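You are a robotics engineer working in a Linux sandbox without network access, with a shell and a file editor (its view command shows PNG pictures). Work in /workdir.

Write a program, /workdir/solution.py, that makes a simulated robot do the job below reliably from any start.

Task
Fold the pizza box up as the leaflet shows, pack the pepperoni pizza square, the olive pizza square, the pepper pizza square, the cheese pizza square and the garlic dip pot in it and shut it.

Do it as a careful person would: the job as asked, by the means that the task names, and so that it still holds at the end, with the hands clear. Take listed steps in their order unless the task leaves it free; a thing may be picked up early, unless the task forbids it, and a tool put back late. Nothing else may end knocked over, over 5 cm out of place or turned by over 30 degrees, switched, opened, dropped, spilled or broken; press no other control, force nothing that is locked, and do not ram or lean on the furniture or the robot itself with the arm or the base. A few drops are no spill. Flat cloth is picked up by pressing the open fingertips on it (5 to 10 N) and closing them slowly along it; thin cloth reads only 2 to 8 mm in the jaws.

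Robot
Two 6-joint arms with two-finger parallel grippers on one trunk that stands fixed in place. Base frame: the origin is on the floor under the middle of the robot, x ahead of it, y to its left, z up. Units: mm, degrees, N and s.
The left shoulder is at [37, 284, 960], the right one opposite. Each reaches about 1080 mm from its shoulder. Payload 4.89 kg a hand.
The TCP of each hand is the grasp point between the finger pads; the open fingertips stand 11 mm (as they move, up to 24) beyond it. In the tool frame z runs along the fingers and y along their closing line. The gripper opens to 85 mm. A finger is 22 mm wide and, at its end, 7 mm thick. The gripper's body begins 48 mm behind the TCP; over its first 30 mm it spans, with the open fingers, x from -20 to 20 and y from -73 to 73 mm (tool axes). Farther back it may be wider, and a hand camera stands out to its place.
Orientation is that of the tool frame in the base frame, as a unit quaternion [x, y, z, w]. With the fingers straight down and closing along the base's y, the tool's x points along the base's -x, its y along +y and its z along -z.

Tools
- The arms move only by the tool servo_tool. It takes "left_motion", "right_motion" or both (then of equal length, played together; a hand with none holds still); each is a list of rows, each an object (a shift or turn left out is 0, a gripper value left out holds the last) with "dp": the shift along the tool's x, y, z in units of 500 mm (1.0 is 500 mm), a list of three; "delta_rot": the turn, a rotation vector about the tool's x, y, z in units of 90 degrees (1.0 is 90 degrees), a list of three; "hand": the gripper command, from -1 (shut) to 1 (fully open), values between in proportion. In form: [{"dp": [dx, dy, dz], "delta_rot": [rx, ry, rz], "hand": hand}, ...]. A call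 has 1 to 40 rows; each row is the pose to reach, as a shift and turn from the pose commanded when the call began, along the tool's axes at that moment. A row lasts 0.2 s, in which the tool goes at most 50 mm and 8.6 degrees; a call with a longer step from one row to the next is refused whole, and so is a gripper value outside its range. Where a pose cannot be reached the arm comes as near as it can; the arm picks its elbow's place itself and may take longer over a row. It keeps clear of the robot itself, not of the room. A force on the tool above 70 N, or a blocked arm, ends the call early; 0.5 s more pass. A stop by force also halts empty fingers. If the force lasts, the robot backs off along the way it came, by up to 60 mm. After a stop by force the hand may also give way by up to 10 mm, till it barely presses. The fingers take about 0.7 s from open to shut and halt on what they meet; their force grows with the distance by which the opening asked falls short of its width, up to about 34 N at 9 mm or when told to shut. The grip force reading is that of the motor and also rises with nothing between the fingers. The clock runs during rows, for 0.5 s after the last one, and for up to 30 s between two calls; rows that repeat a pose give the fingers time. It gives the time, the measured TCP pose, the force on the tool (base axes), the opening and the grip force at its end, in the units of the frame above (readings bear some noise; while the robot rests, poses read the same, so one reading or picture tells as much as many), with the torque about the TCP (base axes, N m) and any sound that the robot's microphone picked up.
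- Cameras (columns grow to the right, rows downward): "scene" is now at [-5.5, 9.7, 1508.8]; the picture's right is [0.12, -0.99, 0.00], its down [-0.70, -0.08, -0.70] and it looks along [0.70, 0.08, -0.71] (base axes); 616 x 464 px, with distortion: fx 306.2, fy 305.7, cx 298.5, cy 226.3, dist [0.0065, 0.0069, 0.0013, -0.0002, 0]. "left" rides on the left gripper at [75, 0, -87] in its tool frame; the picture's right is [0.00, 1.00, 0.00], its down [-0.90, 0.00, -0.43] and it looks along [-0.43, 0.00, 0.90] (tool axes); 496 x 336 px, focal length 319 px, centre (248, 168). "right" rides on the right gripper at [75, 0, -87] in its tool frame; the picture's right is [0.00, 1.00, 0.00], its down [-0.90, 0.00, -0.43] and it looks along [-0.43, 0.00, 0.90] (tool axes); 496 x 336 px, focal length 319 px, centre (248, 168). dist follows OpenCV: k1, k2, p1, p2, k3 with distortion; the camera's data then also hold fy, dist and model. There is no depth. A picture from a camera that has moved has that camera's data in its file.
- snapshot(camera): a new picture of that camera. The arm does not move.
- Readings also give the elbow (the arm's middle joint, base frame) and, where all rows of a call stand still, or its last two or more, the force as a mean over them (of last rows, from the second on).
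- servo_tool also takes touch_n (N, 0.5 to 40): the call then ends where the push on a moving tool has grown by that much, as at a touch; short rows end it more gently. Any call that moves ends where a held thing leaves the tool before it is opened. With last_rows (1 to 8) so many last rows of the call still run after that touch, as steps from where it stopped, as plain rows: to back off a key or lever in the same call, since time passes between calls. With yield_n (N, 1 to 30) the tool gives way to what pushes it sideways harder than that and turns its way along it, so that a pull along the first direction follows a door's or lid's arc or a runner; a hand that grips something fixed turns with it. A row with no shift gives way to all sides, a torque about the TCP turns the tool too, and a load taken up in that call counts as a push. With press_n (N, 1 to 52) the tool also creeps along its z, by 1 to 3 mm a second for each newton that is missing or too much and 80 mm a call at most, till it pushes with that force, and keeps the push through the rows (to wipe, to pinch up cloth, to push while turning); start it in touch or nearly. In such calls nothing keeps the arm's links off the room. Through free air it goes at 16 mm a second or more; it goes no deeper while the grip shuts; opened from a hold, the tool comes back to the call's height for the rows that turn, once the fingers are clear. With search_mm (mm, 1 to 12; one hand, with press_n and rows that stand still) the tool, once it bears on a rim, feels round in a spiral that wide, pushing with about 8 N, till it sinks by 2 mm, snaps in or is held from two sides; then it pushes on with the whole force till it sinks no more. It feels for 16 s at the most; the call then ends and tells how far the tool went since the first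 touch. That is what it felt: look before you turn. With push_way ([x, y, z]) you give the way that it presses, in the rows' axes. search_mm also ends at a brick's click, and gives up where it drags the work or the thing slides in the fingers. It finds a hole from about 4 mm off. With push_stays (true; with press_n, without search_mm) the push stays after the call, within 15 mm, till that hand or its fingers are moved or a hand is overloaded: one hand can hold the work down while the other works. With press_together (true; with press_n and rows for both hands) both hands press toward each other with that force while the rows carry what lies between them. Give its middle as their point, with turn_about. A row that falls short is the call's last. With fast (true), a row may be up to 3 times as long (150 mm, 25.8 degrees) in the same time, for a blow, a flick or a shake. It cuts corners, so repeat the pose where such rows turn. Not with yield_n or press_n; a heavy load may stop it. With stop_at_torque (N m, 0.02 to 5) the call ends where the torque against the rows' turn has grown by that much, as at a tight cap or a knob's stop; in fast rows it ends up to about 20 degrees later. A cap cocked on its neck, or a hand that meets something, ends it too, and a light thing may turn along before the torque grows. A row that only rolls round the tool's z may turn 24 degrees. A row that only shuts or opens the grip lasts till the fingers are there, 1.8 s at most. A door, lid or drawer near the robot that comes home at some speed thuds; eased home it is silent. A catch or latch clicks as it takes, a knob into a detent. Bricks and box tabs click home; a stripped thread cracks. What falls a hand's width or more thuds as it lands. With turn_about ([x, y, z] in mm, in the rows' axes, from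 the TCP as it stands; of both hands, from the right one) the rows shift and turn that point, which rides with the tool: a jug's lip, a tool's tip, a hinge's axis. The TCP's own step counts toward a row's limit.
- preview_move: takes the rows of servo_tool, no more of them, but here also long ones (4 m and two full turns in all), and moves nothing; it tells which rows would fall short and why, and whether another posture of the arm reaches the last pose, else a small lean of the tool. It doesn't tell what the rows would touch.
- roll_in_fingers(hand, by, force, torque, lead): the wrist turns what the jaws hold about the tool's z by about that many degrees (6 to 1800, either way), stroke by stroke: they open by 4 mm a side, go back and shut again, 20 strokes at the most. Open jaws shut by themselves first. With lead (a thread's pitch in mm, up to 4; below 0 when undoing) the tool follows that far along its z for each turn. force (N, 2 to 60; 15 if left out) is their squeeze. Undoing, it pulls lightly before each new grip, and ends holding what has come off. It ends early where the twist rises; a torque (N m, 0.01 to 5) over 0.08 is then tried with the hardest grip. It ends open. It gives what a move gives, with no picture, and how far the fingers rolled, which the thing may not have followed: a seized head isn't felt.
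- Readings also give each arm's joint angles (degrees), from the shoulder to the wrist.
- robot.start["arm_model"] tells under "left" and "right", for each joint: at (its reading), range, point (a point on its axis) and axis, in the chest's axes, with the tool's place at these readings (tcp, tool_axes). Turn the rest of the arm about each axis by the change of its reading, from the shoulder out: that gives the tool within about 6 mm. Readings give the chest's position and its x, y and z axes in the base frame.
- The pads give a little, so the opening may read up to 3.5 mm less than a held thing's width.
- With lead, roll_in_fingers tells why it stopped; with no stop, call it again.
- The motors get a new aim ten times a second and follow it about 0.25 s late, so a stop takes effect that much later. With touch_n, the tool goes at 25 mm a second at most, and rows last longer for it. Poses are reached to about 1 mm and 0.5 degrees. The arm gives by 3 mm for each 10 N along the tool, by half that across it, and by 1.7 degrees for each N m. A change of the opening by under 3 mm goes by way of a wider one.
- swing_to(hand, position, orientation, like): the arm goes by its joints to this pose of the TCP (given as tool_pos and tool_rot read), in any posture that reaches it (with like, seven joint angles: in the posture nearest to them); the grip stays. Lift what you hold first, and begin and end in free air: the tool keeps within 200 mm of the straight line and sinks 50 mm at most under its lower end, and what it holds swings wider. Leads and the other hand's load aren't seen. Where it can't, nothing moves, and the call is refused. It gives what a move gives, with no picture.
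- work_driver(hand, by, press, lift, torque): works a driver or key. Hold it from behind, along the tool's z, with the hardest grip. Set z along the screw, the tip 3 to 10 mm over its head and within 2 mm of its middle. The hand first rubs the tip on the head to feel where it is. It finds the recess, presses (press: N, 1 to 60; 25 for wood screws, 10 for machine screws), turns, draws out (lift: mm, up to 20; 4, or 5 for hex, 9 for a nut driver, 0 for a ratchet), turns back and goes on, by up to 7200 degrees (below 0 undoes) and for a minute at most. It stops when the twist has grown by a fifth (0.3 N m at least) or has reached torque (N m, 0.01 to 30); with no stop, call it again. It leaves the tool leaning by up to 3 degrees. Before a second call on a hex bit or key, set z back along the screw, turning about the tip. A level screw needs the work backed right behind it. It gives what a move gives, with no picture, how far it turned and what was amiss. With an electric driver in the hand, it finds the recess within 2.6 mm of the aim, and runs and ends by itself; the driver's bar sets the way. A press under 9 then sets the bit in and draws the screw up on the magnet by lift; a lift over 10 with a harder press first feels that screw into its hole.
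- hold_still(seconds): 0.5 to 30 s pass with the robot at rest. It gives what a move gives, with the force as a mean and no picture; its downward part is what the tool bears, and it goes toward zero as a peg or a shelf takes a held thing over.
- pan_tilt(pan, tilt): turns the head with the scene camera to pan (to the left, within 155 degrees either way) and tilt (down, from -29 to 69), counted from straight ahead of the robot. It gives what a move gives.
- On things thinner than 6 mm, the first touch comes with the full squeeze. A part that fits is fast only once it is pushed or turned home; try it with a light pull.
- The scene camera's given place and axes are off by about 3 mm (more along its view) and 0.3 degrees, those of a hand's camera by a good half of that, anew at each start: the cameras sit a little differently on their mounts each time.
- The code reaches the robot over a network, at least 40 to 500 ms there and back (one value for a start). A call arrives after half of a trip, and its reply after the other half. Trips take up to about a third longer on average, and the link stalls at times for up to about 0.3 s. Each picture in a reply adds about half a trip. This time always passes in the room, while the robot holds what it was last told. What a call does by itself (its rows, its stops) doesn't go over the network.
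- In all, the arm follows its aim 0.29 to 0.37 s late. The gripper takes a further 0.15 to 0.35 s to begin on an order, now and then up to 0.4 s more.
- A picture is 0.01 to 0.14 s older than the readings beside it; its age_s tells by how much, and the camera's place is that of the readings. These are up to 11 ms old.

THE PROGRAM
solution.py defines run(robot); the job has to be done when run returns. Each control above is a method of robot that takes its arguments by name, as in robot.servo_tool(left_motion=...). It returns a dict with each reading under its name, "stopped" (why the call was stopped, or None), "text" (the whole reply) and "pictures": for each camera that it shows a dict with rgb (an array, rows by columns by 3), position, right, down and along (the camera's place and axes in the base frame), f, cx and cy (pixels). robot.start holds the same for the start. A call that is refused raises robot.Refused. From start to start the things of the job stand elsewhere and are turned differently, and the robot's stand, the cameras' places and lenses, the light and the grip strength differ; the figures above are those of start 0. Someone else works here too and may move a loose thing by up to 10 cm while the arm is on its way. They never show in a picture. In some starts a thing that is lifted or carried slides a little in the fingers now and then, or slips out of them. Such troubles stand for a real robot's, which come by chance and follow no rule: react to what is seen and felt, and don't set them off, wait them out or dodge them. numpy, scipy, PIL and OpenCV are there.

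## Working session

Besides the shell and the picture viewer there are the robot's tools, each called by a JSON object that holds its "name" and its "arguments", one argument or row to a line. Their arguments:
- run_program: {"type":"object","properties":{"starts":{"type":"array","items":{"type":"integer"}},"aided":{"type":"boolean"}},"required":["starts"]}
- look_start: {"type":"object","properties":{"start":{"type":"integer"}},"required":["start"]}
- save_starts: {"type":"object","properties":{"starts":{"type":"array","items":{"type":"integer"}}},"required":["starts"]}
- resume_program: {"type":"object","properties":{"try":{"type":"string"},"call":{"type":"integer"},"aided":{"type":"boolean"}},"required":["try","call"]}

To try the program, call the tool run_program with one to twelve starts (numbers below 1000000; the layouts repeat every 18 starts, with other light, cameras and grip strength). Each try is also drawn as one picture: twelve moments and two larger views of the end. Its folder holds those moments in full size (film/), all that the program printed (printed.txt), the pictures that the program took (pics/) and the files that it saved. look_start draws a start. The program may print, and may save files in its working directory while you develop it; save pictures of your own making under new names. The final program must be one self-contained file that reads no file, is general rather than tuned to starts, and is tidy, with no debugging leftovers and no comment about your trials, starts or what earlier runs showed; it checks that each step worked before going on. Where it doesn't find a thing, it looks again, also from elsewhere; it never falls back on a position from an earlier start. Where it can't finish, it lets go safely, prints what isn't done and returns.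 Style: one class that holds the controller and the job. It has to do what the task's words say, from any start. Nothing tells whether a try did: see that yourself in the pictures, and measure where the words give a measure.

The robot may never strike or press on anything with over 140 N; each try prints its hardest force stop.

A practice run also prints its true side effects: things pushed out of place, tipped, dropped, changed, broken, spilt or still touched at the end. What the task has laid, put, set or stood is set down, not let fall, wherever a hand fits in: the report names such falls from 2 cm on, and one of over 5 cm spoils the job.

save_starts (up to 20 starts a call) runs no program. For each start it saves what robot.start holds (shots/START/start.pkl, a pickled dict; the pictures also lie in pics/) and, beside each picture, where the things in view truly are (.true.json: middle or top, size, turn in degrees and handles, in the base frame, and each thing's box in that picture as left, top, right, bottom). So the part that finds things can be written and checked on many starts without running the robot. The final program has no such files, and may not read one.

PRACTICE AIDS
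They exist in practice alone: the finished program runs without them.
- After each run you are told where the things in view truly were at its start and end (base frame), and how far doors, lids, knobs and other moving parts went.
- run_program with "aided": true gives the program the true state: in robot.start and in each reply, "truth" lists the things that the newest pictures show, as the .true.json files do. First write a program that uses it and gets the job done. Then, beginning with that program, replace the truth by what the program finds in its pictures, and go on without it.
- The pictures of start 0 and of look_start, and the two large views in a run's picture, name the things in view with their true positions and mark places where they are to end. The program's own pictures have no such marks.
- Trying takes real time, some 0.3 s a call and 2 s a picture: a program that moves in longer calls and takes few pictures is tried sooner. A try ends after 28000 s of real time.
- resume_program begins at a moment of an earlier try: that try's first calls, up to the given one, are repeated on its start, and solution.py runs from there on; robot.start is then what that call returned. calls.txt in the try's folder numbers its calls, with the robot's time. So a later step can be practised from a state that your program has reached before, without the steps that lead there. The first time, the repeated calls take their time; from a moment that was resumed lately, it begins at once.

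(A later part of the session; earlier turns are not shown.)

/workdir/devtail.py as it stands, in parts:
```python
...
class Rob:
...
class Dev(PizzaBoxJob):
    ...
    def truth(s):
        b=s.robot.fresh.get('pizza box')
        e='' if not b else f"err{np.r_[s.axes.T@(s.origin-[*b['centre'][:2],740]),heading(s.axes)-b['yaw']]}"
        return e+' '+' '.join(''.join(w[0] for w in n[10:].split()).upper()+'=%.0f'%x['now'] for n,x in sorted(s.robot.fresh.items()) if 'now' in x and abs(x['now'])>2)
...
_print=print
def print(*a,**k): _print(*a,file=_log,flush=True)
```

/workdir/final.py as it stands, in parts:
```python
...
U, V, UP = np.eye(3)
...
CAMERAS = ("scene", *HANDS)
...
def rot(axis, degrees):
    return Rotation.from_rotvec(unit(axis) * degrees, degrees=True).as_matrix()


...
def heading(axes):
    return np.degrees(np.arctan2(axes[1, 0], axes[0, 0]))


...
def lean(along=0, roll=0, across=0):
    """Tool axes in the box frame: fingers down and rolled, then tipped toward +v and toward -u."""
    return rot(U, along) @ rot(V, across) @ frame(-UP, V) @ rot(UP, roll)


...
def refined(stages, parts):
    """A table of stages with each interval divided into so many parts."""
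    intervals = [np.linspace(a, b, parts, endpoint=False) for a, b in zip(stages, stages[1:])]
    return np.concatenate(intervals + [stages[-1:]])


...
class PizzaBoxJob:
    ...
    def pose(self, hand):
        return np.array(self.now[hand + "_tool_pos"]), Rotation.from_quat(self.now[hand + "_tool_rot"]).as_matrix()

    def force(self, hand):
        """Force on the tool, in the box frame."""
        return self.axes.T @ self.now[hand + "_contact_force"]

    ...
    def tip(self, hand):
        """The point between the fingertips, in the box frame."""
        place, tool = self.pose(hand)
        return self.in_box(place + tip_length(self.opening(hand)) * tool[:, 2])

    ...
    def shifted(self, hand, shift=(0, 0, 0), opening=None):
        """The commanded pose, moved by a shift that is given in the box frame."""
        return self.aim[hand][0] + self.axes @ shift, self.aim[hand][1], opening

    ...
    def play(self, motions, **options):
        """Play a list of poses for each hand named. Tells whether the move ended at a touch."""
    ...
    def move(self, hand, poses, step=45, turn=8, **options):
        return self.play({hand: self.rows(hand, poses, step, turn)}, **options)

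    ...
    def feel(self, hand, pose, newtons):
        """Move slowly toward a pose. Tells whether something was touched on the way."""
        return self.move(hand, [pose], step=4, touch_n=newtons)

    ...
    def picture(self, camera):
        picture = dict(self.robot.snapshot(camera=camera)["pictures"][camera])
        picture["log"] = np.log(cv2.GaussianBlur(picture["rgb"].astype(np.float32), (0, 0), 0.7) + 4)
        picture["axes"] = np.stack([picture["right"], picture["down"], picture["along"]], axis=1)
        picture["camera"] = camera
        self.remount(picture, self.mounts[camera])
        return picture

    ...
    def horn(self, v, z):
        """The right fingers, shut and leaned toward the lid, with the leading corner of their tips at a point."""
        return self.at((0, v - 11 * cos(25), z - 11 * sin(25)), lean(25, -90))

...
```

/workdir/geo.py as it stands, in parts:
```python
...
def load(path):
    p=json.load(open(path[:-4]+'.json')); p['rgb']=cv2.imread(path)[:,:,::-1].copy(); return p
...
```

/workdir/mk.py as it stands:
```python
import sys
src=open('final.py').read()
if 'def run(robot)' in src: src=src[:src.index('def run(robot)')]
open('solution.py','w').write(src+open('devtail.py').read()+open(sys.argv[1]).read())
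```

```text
truly, at the end (base frame, mm): pizza box middle [696.0, 114.0, 741.0], turned 8.0 degrees; pepperoni pizza square middle [738.0, 172.0, 753.0], turned 9.0 degrees; pizza box inside top [696.0, 115.0, 743.0], turned 8.0 degrees; olive pizza square middle [639.0, 159.0, 753.0], turned 7.0 degrees; pepper pizza square middle [752.0, 77.0, 753.0], turned 8.0 degrees; cheese pizza square middle [651.0, 64.0, 753.0], turned 8.0 degrees; garlic dip pot middle [695.0, 117.0, 753.0], turned -102.0 degrees; pizza box left back ear middle [614.0, 202.0, 766.0], turned to 89.5 degrees (shut 90.0, open 0.0); pizza box back wall middle [683.0, 216.0, 766.0], turned to 87.5 degrees (shut 90.0, open 0.0)
truly, parts that move: pizza box left back ear turns from 90 (shut) to 0 (open) degrees: 0 at the start, -24.2 to 164.5 on the way, 89.5 at the end; pizza box left lid wing turns from 90 (shut) to 0 (open) degrees: 0 at the start, -0.2 to 172 on the way, 96.7 at the end; pizza box left side turns from 90 (shut) to 0 (open) degrees: 0 at the start, 0 to 144.9 on the way, 89.6 at the end; pizza box back wall turns from 90 (shut) to 0 (open) degrees: -0 at the start, -0 to 90.5 on the way, 87.5 at the end; pizza box lid turns from 90 (shut) to 0 (open) degrees: -0 at the start, -0.1 to 94.4 on the way, 94.4 at the end; pizza box left front ear turns from 90 (shut) to 0 (open) degrees: -0 at the start, -24.3 to 164.8 on the way, 89.6 at the end; pizza box lid flap turns from 90 (shut) to 0 (open) degrees: 0 at the start, -22 to 114.9 on the way, 85.3 at the end; pizza box right side turns from 90 (shut) to 0 (open) degrees: 0 at the start, 0 to 144.9 on the way, 89.6 at the end
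The box is folded, packed and shut.

start 118: the program ran to its end; ended at 662 s after 334 calls; force stops 0; side effects: none; picture: runs/049_start118/film.png
truly, at the start (base frame, mm): pizza box middle [717.0, 258.0, 741.0], turned 2.0 degrees; pepperoni pizza square middle [965.0, -190.0, 754.0], turned 78.0 degrees; pizza box inside top [717.0, 260.0, 743.0], turned 2.0 degrees; olive pizza square middle [987.0, -105.0, 754.0], turned 73.0 degrees; pepper pizza square middle [868.0, -165.0, 754.0], turned 71.0 degrees; cheese pizza square middle [890.0, -80.0, 754.0], turned 77.0 degrees; garlic dip pot middle [785.0, -98.0, 754.0], turned 75.0 degrees; pizza box left side middle [596.0, 254.0, 741.0], turned to 0.0 degrees (shut 90.0, open 0.0); pizza box left front ear middle [601.0, 127.0, 741.0], turned to -0.0 degrees (shut 90.0, open 0.0); pizza box left back ear middle [593.0, 379.0, 741.0], turned to 0.0 degrees (shut 90.0, open 0.0); pizza box front wall middle [721.0, 132.0, 741.0], turned to -0.0 degrees (shut 90.0, open 0.0); pizza box wall top middle [722.0, 105.0, 741.0], turned to 0.0 degrees (shut 90.0, open 0.0); pizza box back wall middle [713.0, 384.0, 741.0], turned to -0.0 degrees (shut 90.0, open 0.0); pizza box inner wall middle [723.0, 78.0, 741.0], turned to 0.0 degrees (shut 90.0, open 0.0); pizza box right side middle [838.0, 262.0, 741.0], turned to 0.0 degrees (shut 90.0, open 0.0); pizza box right front ear middle [842.0, 134.0, 741.0], turned to -0.0 degrees (shut 90.0, open 0.0)
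truly, at the end (base frame, mm): pizza box middle [701.0, 175.0, 741.0], turned 9.0 degrees; pepperoni pizza square middle [742.0, 234.0, 753.0], turned -172.0 degrees; pizza box inside top [701.0, 176.0, 743.0], turned 9.0 degrees; olive pizza square middle [642.0, 219.0, 753.0], turned -171.0 degrees; pepper pizza square middle [758.0, 139.0, 753.0], turned -171.0 degrees; cheese pizza square middle [657.0, 123.0, 753.0], turned -171.0 degrees; garlic dip pot middle [701.0, 180.0, 753.0], turned 61.0 degrees; pizza box left back ear middle [616.0, 261.0, 766.0], turned to 89.6 degrees (shut 90.0, open 0.0); pizza box back wall middle [685.0, 276.0, 766.0], turned to 87.5 degrees (shut 90.0, open 0.0); pizza box left lid wing middle [610.0, 165.0, 767.0], turned to 93.5 degrees (shut 90.0, open 0.0); pizza box left side middle [605.0, 159.0, 766.0], turned to 89.6 degrees (shut 90.0, open 0.0); pizza box lid middle [700.0, 182.0, 786.0], turned to 94.4 degrees (shut 90.0, open 0.0); pizza box right back ear middle [754.0, 283.0, 766.0], turned to 89.6 degrees (shut 90.0, open 0.0)
truly, parts that move: pizza box left side turns from 90 (shut) to 0 (open) degrees: 0 at the start, 0 to 144.2 on the way, 89.6 at the end; pizza box left front ear turns from 90 (shut) to 0 (open) degrees: -0 at the start, -21.9 to 164.8 on the way, 89.6 at the end; pizza box left back ear turns from 90 (shut) to 0 (open) degrees: 0 at the start, -21.9 to 165.9 on the way, 89.6 at the end; pizza box front wall turns from 90 (shut) to 0 (open) degrees: -0 at the start, -0.1 to 93.2 on the way, 89.4 at the end; pizza box wall top turns from 90 (shut) to 0 (open) degrees: 0 at the start, 0 to 85.8 on the way, 85.3 at the end; pizza box back wall turns from 90 (shut) to 0 (open) degrees: -0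 at the start, -0.1 to 90.5 on the way, 87.5 at the end; pizza box inner wall turns from 90 (shut) to 0 (open) degrees: 0 at the start, 0 to 123.8 on the way, 93.8 at the end; pizza box right side turns from 90 (shut) to 0 (open) degrees: 0 at the start, 0 to 145.1 on the way, 89.6 at the end
The box is folded, packed and shut.

start 119: the program ran to its end; ended at 667 s after 334 calls; force stops 0; side effects: none; picture: runs/049_start119/film.png
truly, at the start (base frame, mm): pizza box middle [786.0, 144.0, 741.0], turned -6.0 degrees; pepperoni pizza square middle [851.0, -191.0, 754.0], turned -82.0 degrees; pizza box inside top [786.0, 146.0, 743.0], turned -6.0 degrees; olive pizza square middle [859.0, -279.0, 754.0], turned -87.0 degrees; pepper pizza square middle [951.0, -183.0, 754.0], turned -89.0 degrees; cheese pizza square middle [958.0, -270.0, 754.0], turned -83.0 degrees; garlic dip pot middle [1051.0, -218.0, 754.0], turned -85.0 degrees; pizza box left back ear middle [680.0, 282.0, 741.0], turned to 0.0 degrees (shut 90.0, open 0.0); pizza box left side middle [666.0, 158.0, 741.0], turned to 0.0 degrees (shut 90.0, open 0.0); pizza box back wall middle [800.0, 269.0, 741.0], turned to -0.0 degrees (shut 90.0, open 0.0); pizza box left lid wing middle [703.0, 405.0, 741.0], turned to 0.0 degrees (shut 90.0, open 0.0); pizza box lid middle [813.0, 389.0, 741.0], turned to 0.0 degrees (shut 90.0, open 0.0); pizza box left front ear middle [652.0, 31.0, 741.0], turned to -0.0 degrees (shut 90.0, open 0.0); pizza box right back ear middle [919.0, 255.0, 741.0], turned to 0.0 degrees (shut 90.0, open 0.0); pizza box front wall middle [772.0, 19.0, 741.0], turned to -0.0 degrees (shut 90.0, open 0.0); pizza box right side middle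 [906.0, 131.0, 741.0], turned to 0.0 degrees (shut 90.0, open 0.0)
truly, at the end (base frame, mm): pizza box middle [700.0, 29.0, 741.0], turned 9.0 degrees; pepperoni pizza square middle [743.0, 88.0, 753.0], turned 8.0 degrees; pizza box inside top [700.0, 30.0, 743.0], turned 9.0 degrees; olive pizza square middle [642.0, 72.0, 753.0], turned 9.0 degrees; pepper pizza square middle [756.0, -9.0, 753.0], turned 9.0 degrees; cheese pizza square middle [657.0, -23.0, 753.0], turned 9.0 degrees; garlic dip pot middle [702.0, 32.0, 753.0], turned -88.0 degrees
truly, parts that move: pizza box left back ear turns from 90 (shut) to 0 (open) degrees: 0 at the start, -24.4 to 163.6 on the way, 89.5 at the end; pizza box left side turns from 90 (shut) to 0 (open) degrees: 0 at the start, 0 to 145.1 on the way, 89.6 at the end; pizza box back wall turns from 90 (shut) to 0 (open) degrees: -0 at the start, -0.1 to 90.5 on the way, 87.5 at the end; pizza box left lid wing turns from 90 (shut) to 0 (open) degrees: 0 at the start, -0.3 to 172 on the way, 95.8 at the end; pizza box lid turns from 90 (shut) to 0 (open) degrees: 0 at the start, -0.1 to 94.4 on the way, 94.4 at the end; pizza box left front ear turns from 90 (shut) to 0 (open) degrees: -0 at the start, -24.4 to 164.2 on the way, 89.6 at the end; pizza box right back ear turns from 90 (shut) to 0 (open) degrees: 0 at the start, -23.1 to 162.2 on the way, 89.5 at the end; pizza box front wall turns from 90 (shut) to 0 (open) degrees: -0 at the start, -0.2 to 93.5 on the way, 89.4 at the end
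The box is folded, packed and shut.

start 108: the program ran to its end; ended at 802 s after 371 calls; force stops 0; side effects: none; picture: runs/049_start108/film.png
truly, at the start (base frame, mm): pizza box middle [799.0, 186.0, 741.0], turned 12.0 degrees; pepperoni pizza square middle [854.0, -198.0, 754.0], turned 90.0 degrees; pizza box inside top [798.0, 187.0, 743.0], turned 12.0 degrees; olive pizza square middle [859.0, -110.0, 754.0], turned 85.0 degrees; pepper pizza square middle [754.0, -193.0, 754.0], turned 83.0 degrees; cheese pizza square middle [759.0, -105.0, 754.0], turned 89.0 degrees; garlic dip pot middle [660.0, -144.0, 754.0], turned 87.0 degrees; pizza box left side middle [680.0, 161.0, 741.0], turned to 0.0 degrees (shut 90.0, open 0.0); pizza box left back ear middle [656.0, 284.0, 741.0], turned to 0.0 degrees (shut 90.0, open 0.0); pizza box left front ear middle [706.0, 37.0, 741.0], turned to -0.0 degrees (shut 90.0, open 0.0); pizza box left lid wing middle [640.0, 408.0, 741.0], turned to 0.0 degrees (shut 90.0, open 0.0); pizza box back wall middle [774.0, 309.0, 741.0], turned to -0.0 degrees (shut 90.0, open 0.0); baking tray middle [760.0, -149.0, 744.0], turned 87.0 degrees; pizza box front wall middle [824.0, 62.0, 741.0], turned to -0.0 degrees (shut 90.0, open 0.0); pizza box lid middle [749.0, 427.0, 741.0], turned to 0.0 degrees (shut 90.0, open 0.0); pizza box wall top middle [829.0, 36.0, 741.0], turned to 0.0 degrees (shut 90.0, open 0.0)
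truly, at the end (base frame, mm): pizza box middle [704.0, 116.0, 741.0], turned 8.0 degrees; pepperoni pizza square middle [748.0, 174.0, 753.0], turned -173.0 degrees; pizza box inside top [704.0, 118.0, 743.0], turned 8.0 degrees; olive pizza square middle [646.0, 159.0, 753.0], turned -172.0 degrees; pepper pizza square middle [761.0, 76.0, 753.0], turned -173.0 degrees; cheese pizza square middle [661.0, 66.0, 753.0], turned -173.0 degrees; garlic dip pot middle [704.0, 118.0, 753.0], turned 70.0 degrees; pizza box left back ear middle [622.0, 205.0, 766.0], turned to 89.3 degrees (shut 90.0, open 0.0); pizza box back wall middle [691.0, 219.0, 766.0], turned to 86.3 degrees (shut 90.0, open 0.0)
truly, parts that move: pizza box left side turns from 90 (shut) to 0 (open) degrees: 0 at the start, 0 to 144.4 on the way, 89.6 at the end; pizza box left back ear turns from 90 (shut) to 0 (open) degrees: 0 at the start, -22.6 to 163.5 on the way, 89.3 at the end; pizza box left front ear turns from 90 (shut) to 0 (open) degrees: -0 at the start, -22.6 to 162.9 on the way, 89.6 at the end; pizza box left lid wing turns from 90 (shut) to 0 (open) degrees: 0 at the start, -0.5 to 172 on the way, 96.6 at the end; pizza box back wall turns from 90 (shut) to 0 (open) degrees: -0 at the start, -0 to 90.5 on the way, 86.3 at the end; pizza box front wall turns from 90 (shut) to 0 (open) degrees: -0 at the start, -0.2 to 92.9 on the way, 89.4 at the end; pizza box lid turns from 90 (shut) to 0 (open) degrees: 0 at the start, -0.1 to 88.4 on the way, 82 at the end; pizza box wall top turns from 90 (shut) to 0 (open) degrees: 0 at the start, 0 to 86.5 on the way, 85.4 at the end
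Could not shut the box: the lid does not go down.
Could not shut the box: the flap does not go in behind the front wall.
Could not shut the box: the flap does not go in behind the front wall.
Not done: shut the box

start 109: the program ran to its end; ended at 662 s after 333 calls; force stops 0; side effects: none; picture: runs/049_start109/film.png
truly, at the start (base frame, mm): pizza box middle [809.0, 215.0, 741.0], turned -11.0 degrees; pepperoni pizza square middle [869.0, -182.0, 754.0], turned 98.0 degrees; pizza box inside top [809.0, 217.0, 743.0], turned -11.0 degrees; olive pizza square middle [861.0, -94.0, 754.0], turned 93.0 degrees; pepper pizza square middle [769.0, -191.0, 754.0], turned 91.0 degrees; cheese pizza square middle [761.0, -104.0, 754.0], turned 97.0 degrees; garlic dip pot middle [669.0, -156.0, 754.0], turned 95.0 degrees; pizza box left front ear middle [666.0, 114.0, 741.0], turned to -0.0 degrees (shut 90.0, open 0.0); pizza box left side middle [690.0, 239.0, 741.0], turned to 0.0 degrees (shut 90.0, open 0.0); pizza box left back ear middle [715.0, 361.0, 741.0], turned to 0.0 degrees (shut 90.0, open 0.0); pizza box front wall middle [785.0, 92.0, 741.0], turned to -0.0 degrees (shut 90.0, open 0.0); pizza box wall top middle [779.0, 65.0, 741.0], turned to 0.0 degrees (shut 90.0, open 0.0); pizza box inner wall middle [774.0, 39.0, 741.0], turned to 0.0 degrees (shut 90.0, open 0.0)
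truly, at the end (base frame, mm): pizza box middle [699.0, 126.0, 741.0], turned 7.0 degrees; pepperoni pizza square middle [744.0, 185.0, 753.0], turned -173.0 degrees; pizza box inside top [699.0, 128.0, 743.0], turned 7.0 degrees; olive pizza square middle [642.0, 171.0, 753.0], turned -173.0 degrees; pepper pizza square middle [756.0, 89.0, 753.0], turned -174.0 degrees; cheese pizza square middle [654.0, 75.0, 753.0], turned -172.0 degrees; garlic dip pot middle [697.0, 131.0, 753.0], turned 79.0 degrees; pizza box left back ear middle [618.0, 215.0, 766.0], turned to 89.6 degrees (shut 90.0, open 0.0); pizza box back wall middle [686.0, 228.0, 766.0], turned to 87.5 degrees (shut 90.0, open 0.0)
truly, parts that move: pizza box left front ear turns from 90 (shut) to 0 (open) degrees: -0 at the start, -21.1 to 164.8 on the way, 89.6 at the end; pizza box left side turns from 90 (shut) to 0 (open) degrees: 0 at the start, 0 to 143.8 on the way, 89.6 at the end; pizza box left back ear turns from 90 (shut) to 0 (open) degrees: 0 at the start, -21 to 165.7 on the way, 89.6 at the end; pizza box front wall turns from 90 (shut) to 0 (open) degrees: -0 at the start, -0.2 to 93.5 on the way, 89.4 at the end; pizza box wall top turns from 90 (shut) to 0 (open) degrees: 0 at the start, 0 to 85.2 on the way, 84.8 at the end; pizza box inner wall turns from 90 (shut) to 0 (open) degrees: 0 at the start, 0 to 122.3 on the way, 94.4 at the end; pizza box back wall turns from 90 (shut) to 0 (open) degrees: -0 at the start, -0 to 90.5 on the way, 87.5 at the end; pizza box right side turns from 90 (shut) to 0 (open) degrees: 0 at the start, 0 to 144.2 on the way, 89.6 at the end
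The box is folded, packed and shut.

start 110: the program ran to its end; ended at 755 s after 335 calls; force stops 0; side effects: none; picture: runs/049_start110/film.png
truly, at the start (base frame, mm): pizza box middle [758.0, 248.0, 741.0], turned 24.0 degrees; pepperoni pizza square middle [972.0, -151.0, 754.0], turned 102.0 degrees; pizza box inside top [758.0, 249.0, 743.0], turned 24.0 degrees; olive pizza square middle [958.0, -64.0, 754.0], turned 97.0 degrees; pepper pizza square middle [873.0, -168.0, 754.0], turned 95.0 degrees; cheese pizza square middle [859.0, -81.0, 754.0], turned 101.0 degrees; garlic dip pot middle [770.0, -140.0, 754.0], turned 99.0 degrees; pizza box back wall middle [707.0, 363.0, 741.0], turned to -0.0 degrees (shut 90.0, open 0.0); pizza box left back ear middle [597.0, 313.0, 741.0], turned to 0.0 degrees (shut 90.0, open 0.0); pizza box right back ear middle [818.0, 411.0, 741.0], turned to 0.0 degrees (shut 90.0, open 0.0); pizza box left side middle [648.0, 199.0, 741.0], turned to 0.0 degrees (shut 90.0, open 0.0); pizza box lid middle [659.0, 473.0, 741.0], turned to 0.0 degrees (shut 90.0, open 0.0); pizza box right side middle [869.0, 297.0, 741.0], turned to 0.0 degrees (shut 90.0, open 0.0); pizza box left lid wing middle [556.0, 431.0, 741.0], turned to 0.0 degrees (shut 90.0, open 0.0); pizza box right lid wing middle [759.0, 521.0, 741.0], turned to 0.0 degrees (shut 90.0, open 0.0); pizza box front wall middle [809.0, 133.0, 741.0], turned to -0.0 degrees (shut 90.0, open 0.0)
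truly, at the end (base frame, mm): pizza box middle [701.0, 139.0, 741.0], turned 9.0 degrees; pepperoni pizza square middle [743.0, 197.0, 753.0], turned -172.0 degrees; pizza box inside top [701.0, 140.0, 743.0], turned 9.0 degrees; olive pizza square middle [641.0, 181.0, 753.0], turned -171.0 degrees; pepper pizza square middle [757.0, 103.0, 753.0], turned -171.0 degrees; cheese pizza square middle [657.0, 86.0, 753.0], turned -171.0 degrees; garlic dip pot middle [701.0, 142.0, 753.0], turned 87.0 degrees; pizza box left back ear middle [617.0, 225.0, 766.0], turned to 89.6 degrees (shut 90.0, open 0.0); pizza box back wall middle [685.0, 240.0, 766.0], turned to 87.5 degrees (shut 90.0, open 0.0)
truly, parts that move: pizza box back wall turns from 90 (shut) to 0 (open) degrees: -0 at the start, -0 to 90.5 on the way, 87.5 at the end; pizza box left back ear turns from 90 (shut) to 0 (open) degrees: 0 at the start, -24.9 to 164.4 on the way, 89.6 at the end; pizza box right back ear turns from 90 (shut) to 0 (open) degrees: 0 at the start, -26.1 to 163.3 on the way, 89.6 at the end; pizza box left side turns from 90 (shut) to 0 (open) degrees: 0 at the start, 0 to 145.3 on the way, 89.6 at the end; pizza box lid turns from 90 (shut) to 0 (open) degrees: 0 at the start, -0.2 to 94.4 on the way, 94.4 at the end; pizza box right side turns from 90 (shut) to 0 (open) degrees: 0 at the start, 0 to 145.7 on the way, 89.6 at the end; pizza box left lid wing turns from 90 (shut) to 0 (open) degrees: 0 at the start, -0.1 to 170.6 on the way, 96.1 at the end; pizza box right lid wing turns from 90 (shut) to 0 (open) degrees: 0 at the start, 0 to 172 on the way, 96.8 at the end
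The box is folded, packed and shut.

start 112: the program ran to its end; ended at 646 s after 334 calls; force stops 0; side effects: none; picture: runs/049_start112/film.png
truly, at the start (base frame, mm): pizza box middle [733.0, 188.0, 741.0], turned -7.0 degrees; pepperoni pizza square middle [505.0, -167.0, 754.0], turned 40.0 degrees; pizza box inside top [733.0, 190.0, 743.0], turned -7.0 degrees; olive pizza square middle [576.0, -115.0, 754.0], turned 35.0 degrees; pepper pizza square middle [446.0, -87.0, 754.0], turned 33.0 degrees; cheese pizza square middle [517.0, -34.0, 754.0], turned 39.0 degrees; garlic dip pot middle [423.0, 17.0, 754.0], turned 37.0 degrees; baking tray middle [483.0, -63.0, 744.0], turned 37.0 degrees; pizza box left back ear middle [629.0, 328.0, 741.0], turned to 0.0 degrees (shut 90.0, open 0.0); pizza box back wall middle [748.0, 313.0, 741.0], turned to -0.0 degrees (shut 90.0, open 0.0); pizza box left lid wing middle [654.0, 450.0, 741.0], turned to 0.0 degrees (shut 90.0, open 0.0); pizza box lid middle [764.0, 433.0, 741.0], turned to -0.0 degrees (shut 90.0, open 0.0); pizza box left side middle [613.0, 204.0, 741.0], turned to 0.0 degrees (shut 90.0, open 0.0); pizza box inner wall middle [710.0, 10.0, 741.0], turned to 0.0 degrees (shut 90.0, open 0.0); pizza box right back ear middle [868.0, 297.0, 741.0], turned to 0.0 degrees (shut 90.0, open 0.0); pizza box left front ear middle [597.0, 77.0, 741.0], turned to 0.0 degrees (shut 90.0, open 0.0)
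truly, at the end (base frame, mm): pizza box middle [662.0, 198.0, 741.0], turned 8.0 degrees; pepperoni pizza square middle [706.0, 253.0, 753.0], turned 7.0 degrees; pizza box inside top [662.0, 200.0, 743.0], turned 8.0 degrees; olive pizza square middle [604.0, 239.0, 753.0], turned 9.0 degrees; pepper pizza square middle [719.0, 161.0, 753.0], turned 9.0 degrees; cheese pizza square middle [619.0, 146.0, 753.0], turned 8.0 degrees; garlic dip pot middle [662.0, 200.0, 753.0], turned -5.0 degrees; pizza box left back ear middle [580.0, 286.0, 766.0], turned to 89.5 degrees (shut 90.0, open 0.0); pizza box back wall middle [648.0, 300.0, 766.0], turned to 87.5 degrees (shut 90.0, open 0.0); pizza box left lid wing middle [573.0, 190.0, 767.0], turned to 96.2 degrees (shut 90.0, open 0.0); pizza box left side middle [566.0, 185.0, 766.0], turned to 89.6 degrees (shut 90.0, open 0.0); pizza box lid middle [661.0, 205.0, 786.0], turned to 94.4 degrees (shut 90.0, open 0.0); pizza box right back ear middle [718.0, 305.0, 766.0], turned to 89.5 degrees (shut 90.0, open 0.0)
truly, parts that move: pizza box left back ear turns from 90 (shut) to 0 (open) degrees: 0 at the start, -24.7 to 163.2 on the way, 89.5 at the end; pizza box back wall turns from 90 (shut) to 0 (open) degrees: -0 at the start, -0 to 90.5 on the way, 87.5 at the end; pizza box left lid wing turns from 90 (shut) to 0 (open) degrees: 0 at the start, -0.1 to 172 on the way, 96.2 at the end; pizza box lid turns from 90 (shut) to 0 (open) degrees: -0 at the start, -0.1 to 94.4 on the way, 94.4 at the end; pizza box left side turns from 90 (shut) to 0 (open) degrees: 0 at the start, 0 to 145.2 on the way, 89.6 at the end; pizza box inner wall turns from 90 (shut) to 0 (open) degrees: 0 at the start, 0 to 124.8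 on the way, 95.8 at the end; pizza box right back ear turns from 90 (shut) to 0 (open) degrees: 0 at the start, -25.8 to 162.3 on the way, 89.5 at the end; pizza box left front ear turns from 90 (shut) to 0 (open) degrees: 0 at the start, -24.7 to 162.5 on the way, 89.6 at the end
The box is folded, packed and shut.

start 113: the program ran to its end; ended at 783 s after 352 calls; force stops 0; side effects: none; picture: runs/049_start113/film.png
truly, at the start (base frame, mm): pizza box middle [746.0, 267.0, 741.0], turned -51.0 degrees; pepperoni pizza square middle [476.0, 10.0, 754.0], turned -129.0 degrees; pizza box inside top [747.0, 268.0, 743.0], turned -51.0 degrees; olive pizza square middle [417.0, -55.0, 754.0], turned -134.0 degrees; pepper pizza square middle [550.0, -56.0, 754.0], turned -136.0 degrees; cheese pizza square middle [491.0, -122.0, 754.0], turned -130.0 degrees; garlic dip pot middle [593.0, -154.0, 754.0], turned -132.0 degrees; pizza box left side middle [669.0, 361.0, 741.0], turned to 0.0 degrees (shut 90.0, open 0.0); pizza box left back ear middle [767.0, 440.0, 741.0], turned to 0.0 degrees (shut 90.0, open 0.0); pizza box left front ear middle [571.0, 280.0, 741.0], turned to -0.0 degrees (shut 90.0, open 0.0); pizza box back wall middle [843.0, 347.0, 741.0], turned to -0.0 degrees (shut 90.0, open 0.0); pizza box left lid wing middle [869.0, 511.0, 741.0], turned to 0.0 degrees (shut 90.0, open 0.0); pizza box front wall middle [648.0, 188.0, 741.0], turned to -0.0 degrees (shut 90.0, open 0.0); pizza box lid middle [936.0, 423.0, 741.0], turned to 0.0 degrees (shut 90.0, open 0.0); pizza box wall top middle [627.0, 170.0, 741.0], turned to 0.0 degrees (shut 90.0, open 0.0); baking tray middle [519.0, -87.0, 744.0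], turned -132.0 degrees
truly, at the end (base frame, mm): pizza box middle [649.0, 194.0, 741.0], turned 8.0 degrees; pepperoni pizza square middle [691.0, 252.0, 753.0], turned 8.0 degrees; pizza box inside top [649.0, 196.0, 743.0], turned 8.0 degrees; olive pizza square middle [590.0, 236.0, 753.0], turned 8.0 degrees; pepper pizza square middle [704.0, 155.0, 753.0], turned 8.0 degrees; cheese pizza square middle [604.0, 140.0, 753.0], turned 8.0 degrees; garlic dip pot middle [645.0, 195.0, 753.0], turned -150.0 degrees; pizza box left back ear middle [566.0, 282.0, 766.0], turned to 89.6 degrees (shut 90.0, open 0.0); pizza box back wall middle [635.0, 296.0, 766.0], turned to 87.5 degrees (shut 90.0, open 0.0); pizza box left lid wing middle [560.0, 186.0, 767.0], turned to 97.0 degrees (shut 90.0, open 0.0); pizza box right back ear middle [704.0, 301.0, 766.0], turned to 89.6 degrees (shut 90.0, open 0.0); pizza box lid middle [648.0, 201.0, 786.0], turned to 94.4 degrees (shut 90.0, open 0.0); pizza box left side middle [554.0, 180.0, 766.0], turned to 89.6 degrees (shut 90.0, open 0.0)
truly, parts that move: pizza box left side turns from 90 (shut) to 0 (open) degrees: 0 at the start, 0 to 145.4 on the way, 89.6 at the end; pizza box left back ear turns from 90 (shut) to 0 (open) degrees: 0 at the start, -25.4 to 163.1 on the way, 89.6 at the end; pizza box left front ear turns from 90 (shut) to 0 (open) degrees: -0 at the start, -25.4 to 164.8 on the way, 89.6 at the end; pizza box back wall turns from 90 (shut) to 0 (open) degrees: -0 at the start, -0.1 to 90.5 on the way, 87.5 at the end; pizza box left lid wing turns from 90 (shut) to 0 (open) degrees: 0 at the start, 0 to 172 on the way, 97 at the end; pizza box front wall turns from 90 (shut) to 0 (open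) degrees: -0 at the start, -0.2 to 92.7 on the way, 89.4 at the end; pizza box lid turns from 90 (shut) to 0 (open) degrees: 0 at the start, -0.1 to 94.4 on the way, 94.4 at the end; pizza box wall top turns from 90 (shut) to 0 (open) degrees: 0 at the start, 0 to 85.5 on the way, 84.8 at the end
Could not fold the first side up: the edge is not where it was seen.
The box is folded, packed and shut.

start 120: the program ran to its end; ended at 783 s after 333 calls; force stops 0; side effects: none; picture: runs/049_start120/film.png
truly, at the start (base frame, mm): pizza box middle [702.0, 177.0, 741.0], turned -35.0 degrees; pepperoni pizza square middle [636.0, -210.0, 754.0], turned 56.0 degrees; pizza box inside top [703.0, 179.0, 743.0], turned -35.0 degrees; olive pizza square middle [688.0, -140.0, 754.0], turned 51.0 degrees; pepper pizza square middle [556.0, -150.0, 754.0], turned 49.0 degrees; cheese pizza square middle [608.0, -80.0, 754.0], turned 55.0 degrees; garlic dip pot middle [505.0, -57.0, 754.0], turned 53.0 degrees; pizza box left side middle [604.0, 247.0, 741.0], turned to 0.0 degrees (shut 90.0, open 0.0); pizza box left front ear middle [530.0, 143.0, 741.0], turned to -0.0 degrees (shut 90.0, open 0.0); pizza box left back ear middle [676.0, 349.0, 741.0], turned to 0.0 degrees (shut 90.0, open 0.0); pizza box front wall middle [630.0, 75.0, 741.0], turned to -0.0 degrees (shut 90.0, open 0.0); pizza box back wall middle [775.0, 280.0, 741.0], turned to -0.0 degrees (shut 90.0, open 0.0); baking tray middle [584.0, -117.0, 744.0], turned 53.0 degrees; pizza box wall top middle [614.0, 52.0, 741.0], turned to 0.0 degrees (shut 90.0, open 0.0); pizza box inner wall middle [599.0, 30.0, 741.0], turned to 0.0 degrees (shut 90.0, open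 0.0); pizza box left lid wing middle [756.0, 445.0, 741.0], turned to 0.0 degrees (shut 90.0, open 0.0)
truly, at the end (base frame, mm): pizza box middle [674.0, 209.0, 741.0], turned 8.0 degrees; pepperoni pizza square middle [718.0, 269.0, 753.0], turned -173.0 degrees; pizza box inside top [674.0, 211.0, 743.0], turned 8.0 degrees; olive pizza square middle [616.0, 254.0, 753.0], turned -171.0 degrees; pepper pizza square middle [732.0, 172.0, 753.0], turned -172.0 degrees; cheese pizza square middle [629.0, 158.0, 753.0], turned -171.0 degrees; garlic dip pot middle [673.0, 213.0, 753.0], turned 22.0 degrees; pizza box left back ear middle [591.0, 297.0, 766.0], turned to 89.6 degrees (shut 90.0, open 0.0); pizza box back wall middle [660.0, 311.0, 766.0], turned to 87.6 degrees (shut 90.0, open 0.0); pizza box left lid wing middle [585.0, 201.0, 767.0], turned to 97.1 degrees (shut 90.0, open 0.0); pizza box left side middle [579.0, 196.0, 766.0], turned to 89.6 degrees (shut 90.0, open 0.0); pizza box lid middle [673.0, 216.0, 786.0], turned to 94.4 degrees (shut 90.0, open 0.0); pizza box right back ear middle [729.0, 317.0, 766.0], turned to 89.6 degrees (shut 90.0, open 0.0)
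truly, parts that move: pizza box left side turns from 90 (shut) to 0 (open) degrees: 0 at the start, 0 to 145.5 on the way, 89.6 at the end; pizza box left front ear turns from 90 (shut) to 0 (open) degrees: -0 at the start, -25.7 to 163.4 on the way, 89.6 at the end; pizza box left back ear turns from 90 (shut) to 0 (open) degrees: 0 at the start, -25.6 to 162.4 on the way, 89.6 at the end; pizza box front wall turns from 90 (shut) to 0 (open) degrees: -0 at the start, -0.2 to 92.1 on the way, 89.4 at the end; pizza box back wall turns from 90 (shut) to 0 (open) degrees: -0 at the start, -0.2 to 90.5 on the way, 87.6 at the end; pizza box wall top turns from 90 (shut) to 0 (open) degrees: 0 at the start, 0 to 85.4 on the way, 83.7 at the end; pizza box inner wall turns from 90 (shut) to 0 (open) degrees: 0 at the start, 0 to 127.9 on the way, 95.4 at the end; pizza box left lid wing turns from 90 (shut) to 0 (open) degrees: 0 at the start, -0.1 to 172 on the way, 97.1 at the end
The box is folded, packed and shut.
```

```bash
cd /workdir; ls runs/049_start108 runs/049_start108/film; ls runs/049_start108/pics | tail -30; tail -55 runs/049_start108/calls.txt | tr '\n' ';'
```

```text
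runs/049_start108:
calls.txt
film
film.png
pics
printed.txt
solution.py

runs/049_start108/film:
00_0s.png
01_42s.png
02_100s.png
03_150s.png
04_233s.png
05_345s.png
06_492s.png
07_541s.png
08_580s.png
09_637s.png
10_716s.png
11_802s.png
324_right.json
324_right.png
326_right.json
326_right.png
333_scene.json
333_scene.png
339_scene.json
339_scene.png
340_right.json
340_right.png
343_scene.json
343_scene.png
344_left.json
344_left.png
363_scene.json
363_scene.png
364_right.json
364_right.png
367_scene.json
367_scene.png
368_right.json
368_right.png
386_scene.json
386_scene.png
387_right.json
387_right.png
390_scene.json
390_scene.png
391_right.json
391_right.png
317 676.1 s servo_tool;318 678.3 s servo_tool;319 680.9 s servo_tool;320 685.7 s servo_tool;321 687.8 s servo_tool;322 691.1 s servo_tool;323 693.4 s servo_tool;324 694.6 s servo_tool;325 698.0 s servo_tool;326 700.2 s servo_tool;327 702.0 s servo_tool;328 704.2 s servo_tool;329 707.7 s servo_tool;330 707.9 s snapshot;331 708.2 s snapshot;332 712.0 s servo_tool;333 715.5 s servo_tool;334 715.7 s snapshot;335 716.0 s snapshot;336 718.5 s servo_tool;337 720.9 s servo_tool;338 722.7 s servo_tool;339 724.1 s servo_tool;340 729.4 s servo_tool;341 731.6 s servo_tool;342 735.3 s servo_tool;343 739.7 s servo_tool;344 740.6 s servo_tool;345 742.8 s servo_tool;346 744.0 s servo_tool;347 747.5 s servo_tool;348 749.8 s servo_tool;349 751.5 s servo_tool;350 753.8 s servo_tool;351 757.1 s servo_tool;352 757.4 s snapshot;353 757.7 s snapshot;354 761.8 s servo_tool;355 766.1 s servo_tool;356 766.3 s snapshot;357 766.6 s snapshot;358 769.9 s servo_tool;359 772.3 s servo_tool;360 774.2 s servo_tool;361 775.6 s servo_tool;362 780.8 s servo_tool;363 783.0 s servo_tool;364 785.6 s servo_tool;365 788.7 s servo_tool;366 790.9 s servo_tool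;367 792.1 s servo_tool;368 795.6 s servo_tool;369 797.8 s servo_tool;370 799.6 s servo_tool;371 801.8 s servo_tool;
```

View /workdir/runs/049_start108/film.png

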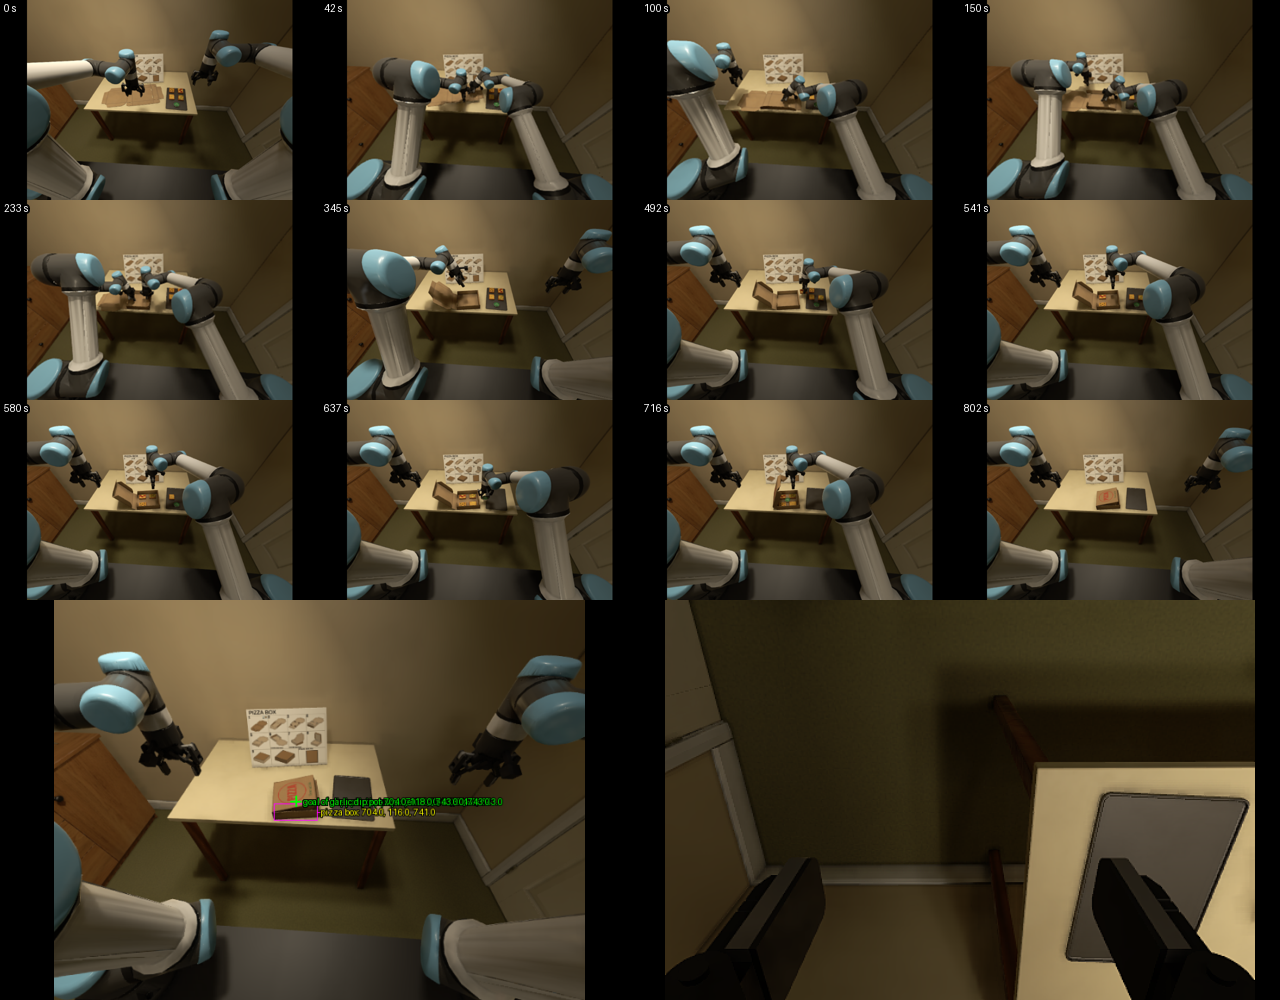

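```bash
cd /workdir; sed -n 296,326p runs/049_start108/calls.txt | tr '\n' ';'; echo; cat e6.py; cat pic.py; cat e5.py; python3 pic.py runs/049_start108/pics/340_right.png runs/049_start108/pics/364_right.png runs/049_start108/pics/387_right.png runs/049_start108/pics/391_right.png
```

```text
296 630.9 s servo_tool;297 633.3 s servo_tool;298 634.8 s servo_tool;299 636.3 s servo_tool;300 637.3 s servo_tool;301 637.5 s snapshot;302 639.8 s servo_tool;303 643.5 s servo_tool;304 645.3 s servo_tool;305 647.1 s servo_tool;306 650.4 s servo_tool;307 650.6 s snapshot;308 650.9 s snapshot;309 655.3 s servo_tool;310 658.7 s servo_tool;311 658.9 s snapshot;312 659.2 s snapshot;313 663.5 s servo_tool;314 667.5 s servo_tool;315 669.4 s servo_tool;316 670.8 s servo_tool;317 676.1 s servo_tool;318 678.3 s servo_tool;319 680.9 s servo_tool;320 685.7 s servo_tool;321 687.8 s servo_tool;322 691.1 s servo_tool;323 693.4 s servo_tool;324 694.6 s servo_tool;325 698.0 s servo_tool;326 700.2 s servo_tool;
# resume harness: python3 mk.py e6.py ; settings in RES
RES=('040_start52',7,('fold the front wall up','lock the front wall'))
def run(robot):
    j=Dev(Rob(robot)); j.TRIES=1; j.WATCH=('raise_front','lock_front','press'); j.WATCHCAM=('scene','left')
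    for k,v in pickle.load(open(f'/workdir/runs/{RES[0]}/s{RES[1]}.pkl','rb')).items(): setattr(j,k,v)
    try:
        for n,f in j.steps():
            if n in RES[2] and not j.attempt(n,f): break
    except Exception: print(traceback.format_exc()); _print(traceback.format_exc()[-300:])
# pic.py files... -> v/a.png (2 columns), optional gamma
import sys,pickle,numpy as np,cv2
from PIL import Image
ims=[]
for f in sys.argv[1:]:
    p=pickle.load(open(f,'rb'))['pic']; im=(255*(p['rgb']/255.)**.7).astype(np.uint8)
    ims.append(cv2.resize(im,(694,470),interpolation=cv2.INTER_CUBIC))
ims+=[ims[0]*0]*(len(ims)%2)
Image.fromarray(np.vstack([np.hstack(ims[i:i+2]) for i in range(0,len(ims),2)])).save('v/a.png')

def run(robot):
    j=Dev(Rob(robot)); j.TRIES=2; j.WATCH=('shut','swing_lid','tuck_flap'); j.WATCHCAM=('scene',)
    try: j.run()
    except Exception: print(traceback.format_exc()); _print(traceback.format_exc()[-300:])Traceback (most recent call last):
  File "/workdir/pic.py", line 6, in <module>
    p=pickle.load(open(f,'rb'))['pic']; im=(255*(p['rgb']/255.)**.7).astype(np.uint8)
      ~~~~~~~~~~~^^^^^^^^^^^^^^
_pickle.UnpicklingError: A load persistent id instruction was encountered, but no persistent_load function was specified.
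```

```bash
cd /workdir; cat > e8.py <<'EOF'
def restore(j,v,z):
    st=pickle.load(open('/workdir/runs/048_start54/s19.pkl','rb'))
    for k in('bent','clicks','lid_up','box_seen','table_edge','table_axes','tray'): setattr(j,k,st[k])
    p,t=j.pose('right'); j.axes=rot(UP,heading(t@lean(25,-90).T)); j.origin=np.zeros(3)
    j.origin=p-j.horn(v,z)[0]
def show(j,tag):
    for c in CAMERAS: j.picture(c)
    print(tag,j.robot.n,j.truth(),'L',j.tip('left'),j.force('left'),'R',j.tip('right'),j.force('right'))
def run(robot):
    j=Dev(Rob(robot)); j.TRIES=1
    try:
        if robot.start['time']<680:
            restore(j,-104,39); show(j,'swung')
            j.move("right", [j.horn(-128, 42), j.horn(-130, 93), j.horn(-108, 93)], step=20)
            j.move("right", [j.horn(-94, 85), j.horn(-81, 82)], step=4); show(j,'pushed')
            stages = refined(np.array([(0, -81, 82), (5.5, -83, 67), (9.5, -87, 64), (13, -95, 64), (16, -106, 66)]), 4)
            L=[j.shifted("left", -drop * UP) for drop, _, _ in stages]; Rr=[j.horn(v, z) for _, v, z in stages]
            for k in range(1,17,2):
                j.play({"left":L[k:k+2],"right":Rr[k:k+2]},touch_n=14); show(j,f'stage {k+1}')
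        else:
            restore(j,-106,66); show(j,'tucked')
        j.move("right", [j.horn(-112, 70), j.horn(-112, 100), j.horn(-60, 100)], step=20); show(j,'over')
        j.feel("right", j.horn(-60, 48), 12); show(j,'pressed')
    except Exception: print(traceback.format_exc()); _print(traceback.format_exc()[-300:])
EOF
python3 mk.py e8.py
```

```text
(no output)
```

{"name": "resume_program", "arguments": {
  "try": "049_start108",
  "call": 320,
  "aided": true
}}

```text
start 108: the program ran to its end; ended at 694 s after 11 calls; force stops 0; side effects: pizza box lid is still touched; picture: runs/050_start108/film.png
truly, at the start (base frame, mm): pizza box middle [799.0, 186.0, 741.0], turned 12.0 degrees; pepperoni pizza square middle [854.0, -198.0, 754.0], turned 90.0 degrees; pizza box inside top [798.0, 187.0, 743.0], turned 12.0 degrees; olive pizza square middle [859.0, -110.0, 754.0], turned 85.0 degrees; pepper pizza square middle [754.0, -193.0, 754.0], turned 83.0 degrees; cheese pizza square middle [759.0, -105.0, 754.0], turned 89.0 degrees; garlic dip pot middle [660.0, -144.0, 754.0], turned 87.0 degrees; pizza box left side middle [680.0, 161.0, 741.0], turned to 0.0 degrees (shut 90.0, open 0.0); pizza box left back ear middle [656.0, 284.0, 741.0], turned to 0.0 degrees (shut 90.0, open 0.0); pizza box left front ear middle [706.0, 37.0, 741.0], turned to -0.0 degrees (shut 90.0, open 0.0); pizza box left lid wing middle [640.0, 408.0, 741.0], turned to 0.0 degrees (shut 90.0, open 0.0); pizza box back wall middle [774.0, 309.0, 741.0], turned to -0.0 degrees (shut 90.0, open 0.0); baking tray middle [760.0, -149.0, 744.0], turned 87.0 degrees; pizza box front wall middle [824.0, 62.0, 741.0], turned to -0.0 degrees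 (shut 90.0, open 0.0); pizza box lid middle [749.0, 427.0, 741.0], turned to 0.0 degrees (shut 90.0, open 0.0); pizza box wall top middle [829.0, 36.0, 741.0], turned to 0.0 degrees (shut 90.0, open 0.0)
truly, at the end (base frame, mm): pizza box middle [703.0, 120.0, 741.0], turned 8.0 degrees; pizza box wall top middle [717.0, 22.0, 790.0], turned to 85.9 degrees (shut 90.0, open 0.0); pizza box lid flap middle [719.0, 10.0, 791.0], turned to 10.9 degrees (shut 90.0, open 0.0); pizza box back wall middle [689.0, 220.0, 766.0], turned to 90.2 degrees (shut 90.0, open 0.0); pizza box front wall middle [718.0, 19.0, 766.0], turned to 89.4 degrees (shut 90.0, open 0.0); pizza box lid middle [703.0, 124.0, 792.0], turned to 88.4 degrees (shut 90.0, open 0.0); pizza box left lid wing middle [614.0, 108.0, 773.0], turned to 97.3 degrees (shut 90.0, open 0.0); pizza box right side middle [799.0, 133.0, 766.0], turned to 89.0 degrees (shut 90.0, open 0.0); pizza box left side middle [607.0, 106.0, 766.0], turned to 89.0 degrees (shut 90.0, open 0.0); baking tray middle [760.0, -149.0, 744.0], turned 87.0 degrees; leaflet middle [1074.0, 195.0, 873.0], turned -83.0 degrees
truly, parts that move: pizza box left side turns from 90 (shut) to 0 (open) degrees: 0 at the start, 0 to 144.4 on the way, 89 at the end; pizza box left back ear turns from 90 (shut) to 0 (open) degrees: 0 at the start, -22.6 to 163.5 on the way, 89.6 at the end; pizza box left front ear turns from 90 (shut) to 0 (open) degrees: -0 at the start, -22.6 to 162.9 on the way, 89.6 at the end; pizza box left lid wing turns from 90 (shut) to 0 (open) degrees: 0 at the start, -0.5 to 172 on the way, 97.3 at the end; pizza box back wall turns from 90 (shut) to 0 (open) degrees: -0 at the start, -0 to 90.5 on the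 way, 90.2 at the end; pizza box front wall turns from 90 (shut) to 0 (open) degrees: -0 at the start, -0.2 to 92.9 on the way, 89.4 at the end; pizza box lid turns from 90 (shut) to 0 (open) degrees: 0 at the start, -0.1 to 88.4 on the way, 88.4 at the end; pizza box wall top turns from 90 (shut) to 0 (open) degrees: 0 at the start, 0 to 86.5 on the way, 85.9 at the end
```

```bash
cd /workdir; cat runs/050_start108/log.txt | cut -c1-260; ls runs/050_start108/*.pkl; python3 pic.py runs/050_start108/p002_left.pkl runs/050_start108/p003_right.pkl runs/050_start108/p006_left.pkl runs/050_start108/p007_right.pkl; grep -A3 "tuck_flap:1179" runs/048_start54/log.txt | cut -c1-200
```

```text
tucked 3 err[ 0.8 -1.3  1.1  0. ] BW=90 FW=89 IW=93 LBE=90 LFE=90 LLW=97 LS=89 L=85 LF=55 RBE=90 RFE=90 RS=89 WT=86 L [ 1.  70.5 44.1] [-0.8 -0.3  0.9] R [   0.  -115.9   61.4] [-1.2 -0.8 -0.3]
#4 689s run:1395 r tip[  0.4 -71.   93.5] e[ 0.4 -1.  -1.9] F[0.3 0.6 0.7] w0 g20 j-79 
over 7 err[ 0.8 -1.3  1.1  0. ] BW=90 FW=89 LLW=97 LS=89 L=84 LF=55 RS=89 WT=86 L [ 1.  70.5 44.2] [ 0.  -1.3  0.7] R [  0.4 -71.   93.5] [0.3 0.6 0.7]
#8 693s run:1396 r tip[  0.9 -70.2  58.4] e[ 0.9 -0.3 15. ] F[-1.6 -0.9  3.7] w0 g16 j-79 TOUCH
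pressed 11 err[ 0.8 -1.3  1.1  0. ] BW=90 FW=89 LLW=97 LS=89 L=88 LF=11 RS=89 WT=86 L [ 1.1 70.5 43.7] [0.  0.1 0. ] R [  0.9 -70.2  58.4] [-1.6 -0.9  3.7]
runs/050_start108/p001_scene.pkl
runs/050_start108/p002_left.pkl
runs/050_start108/p003_right.pkl
runs/050_start108/p005_scene.pkl
runs/050_start108/p006_left.pkl
runs/050_start108/p007_right.pkl
runs/050_start108/p009_scene.pkl
runs/050_start108/p010_left.pkl
runs/050_start108/p011_right.pkl
#338 661s tuck_flap:1179 r tip[  0.8 -92.   78.2] e[ 0.9 -1.   0.9] F[ 0.8 -3.3  0.4] w0 g21 j-79 
#339 666s tuck_flap:1181 l tip[ 0.9 70.1 44.1] e[ 0.9 -0.7  1.8] F[0.2 1.  2.8] w72 g1 j9 
#339 666s tuck_flap:1181 r tip[   0.7 -115.8   61.8] e[0.8 0.3 0.5] F[-0.  -0.4  0.2] w0 g23 j-81 
#340 668s shut:1190 r tip[  0.6 -70.2  95.2] e[ 0.7 -0.2 -0.1] F[-0.  -0.2  0.7] w0 g23 j-77 
```

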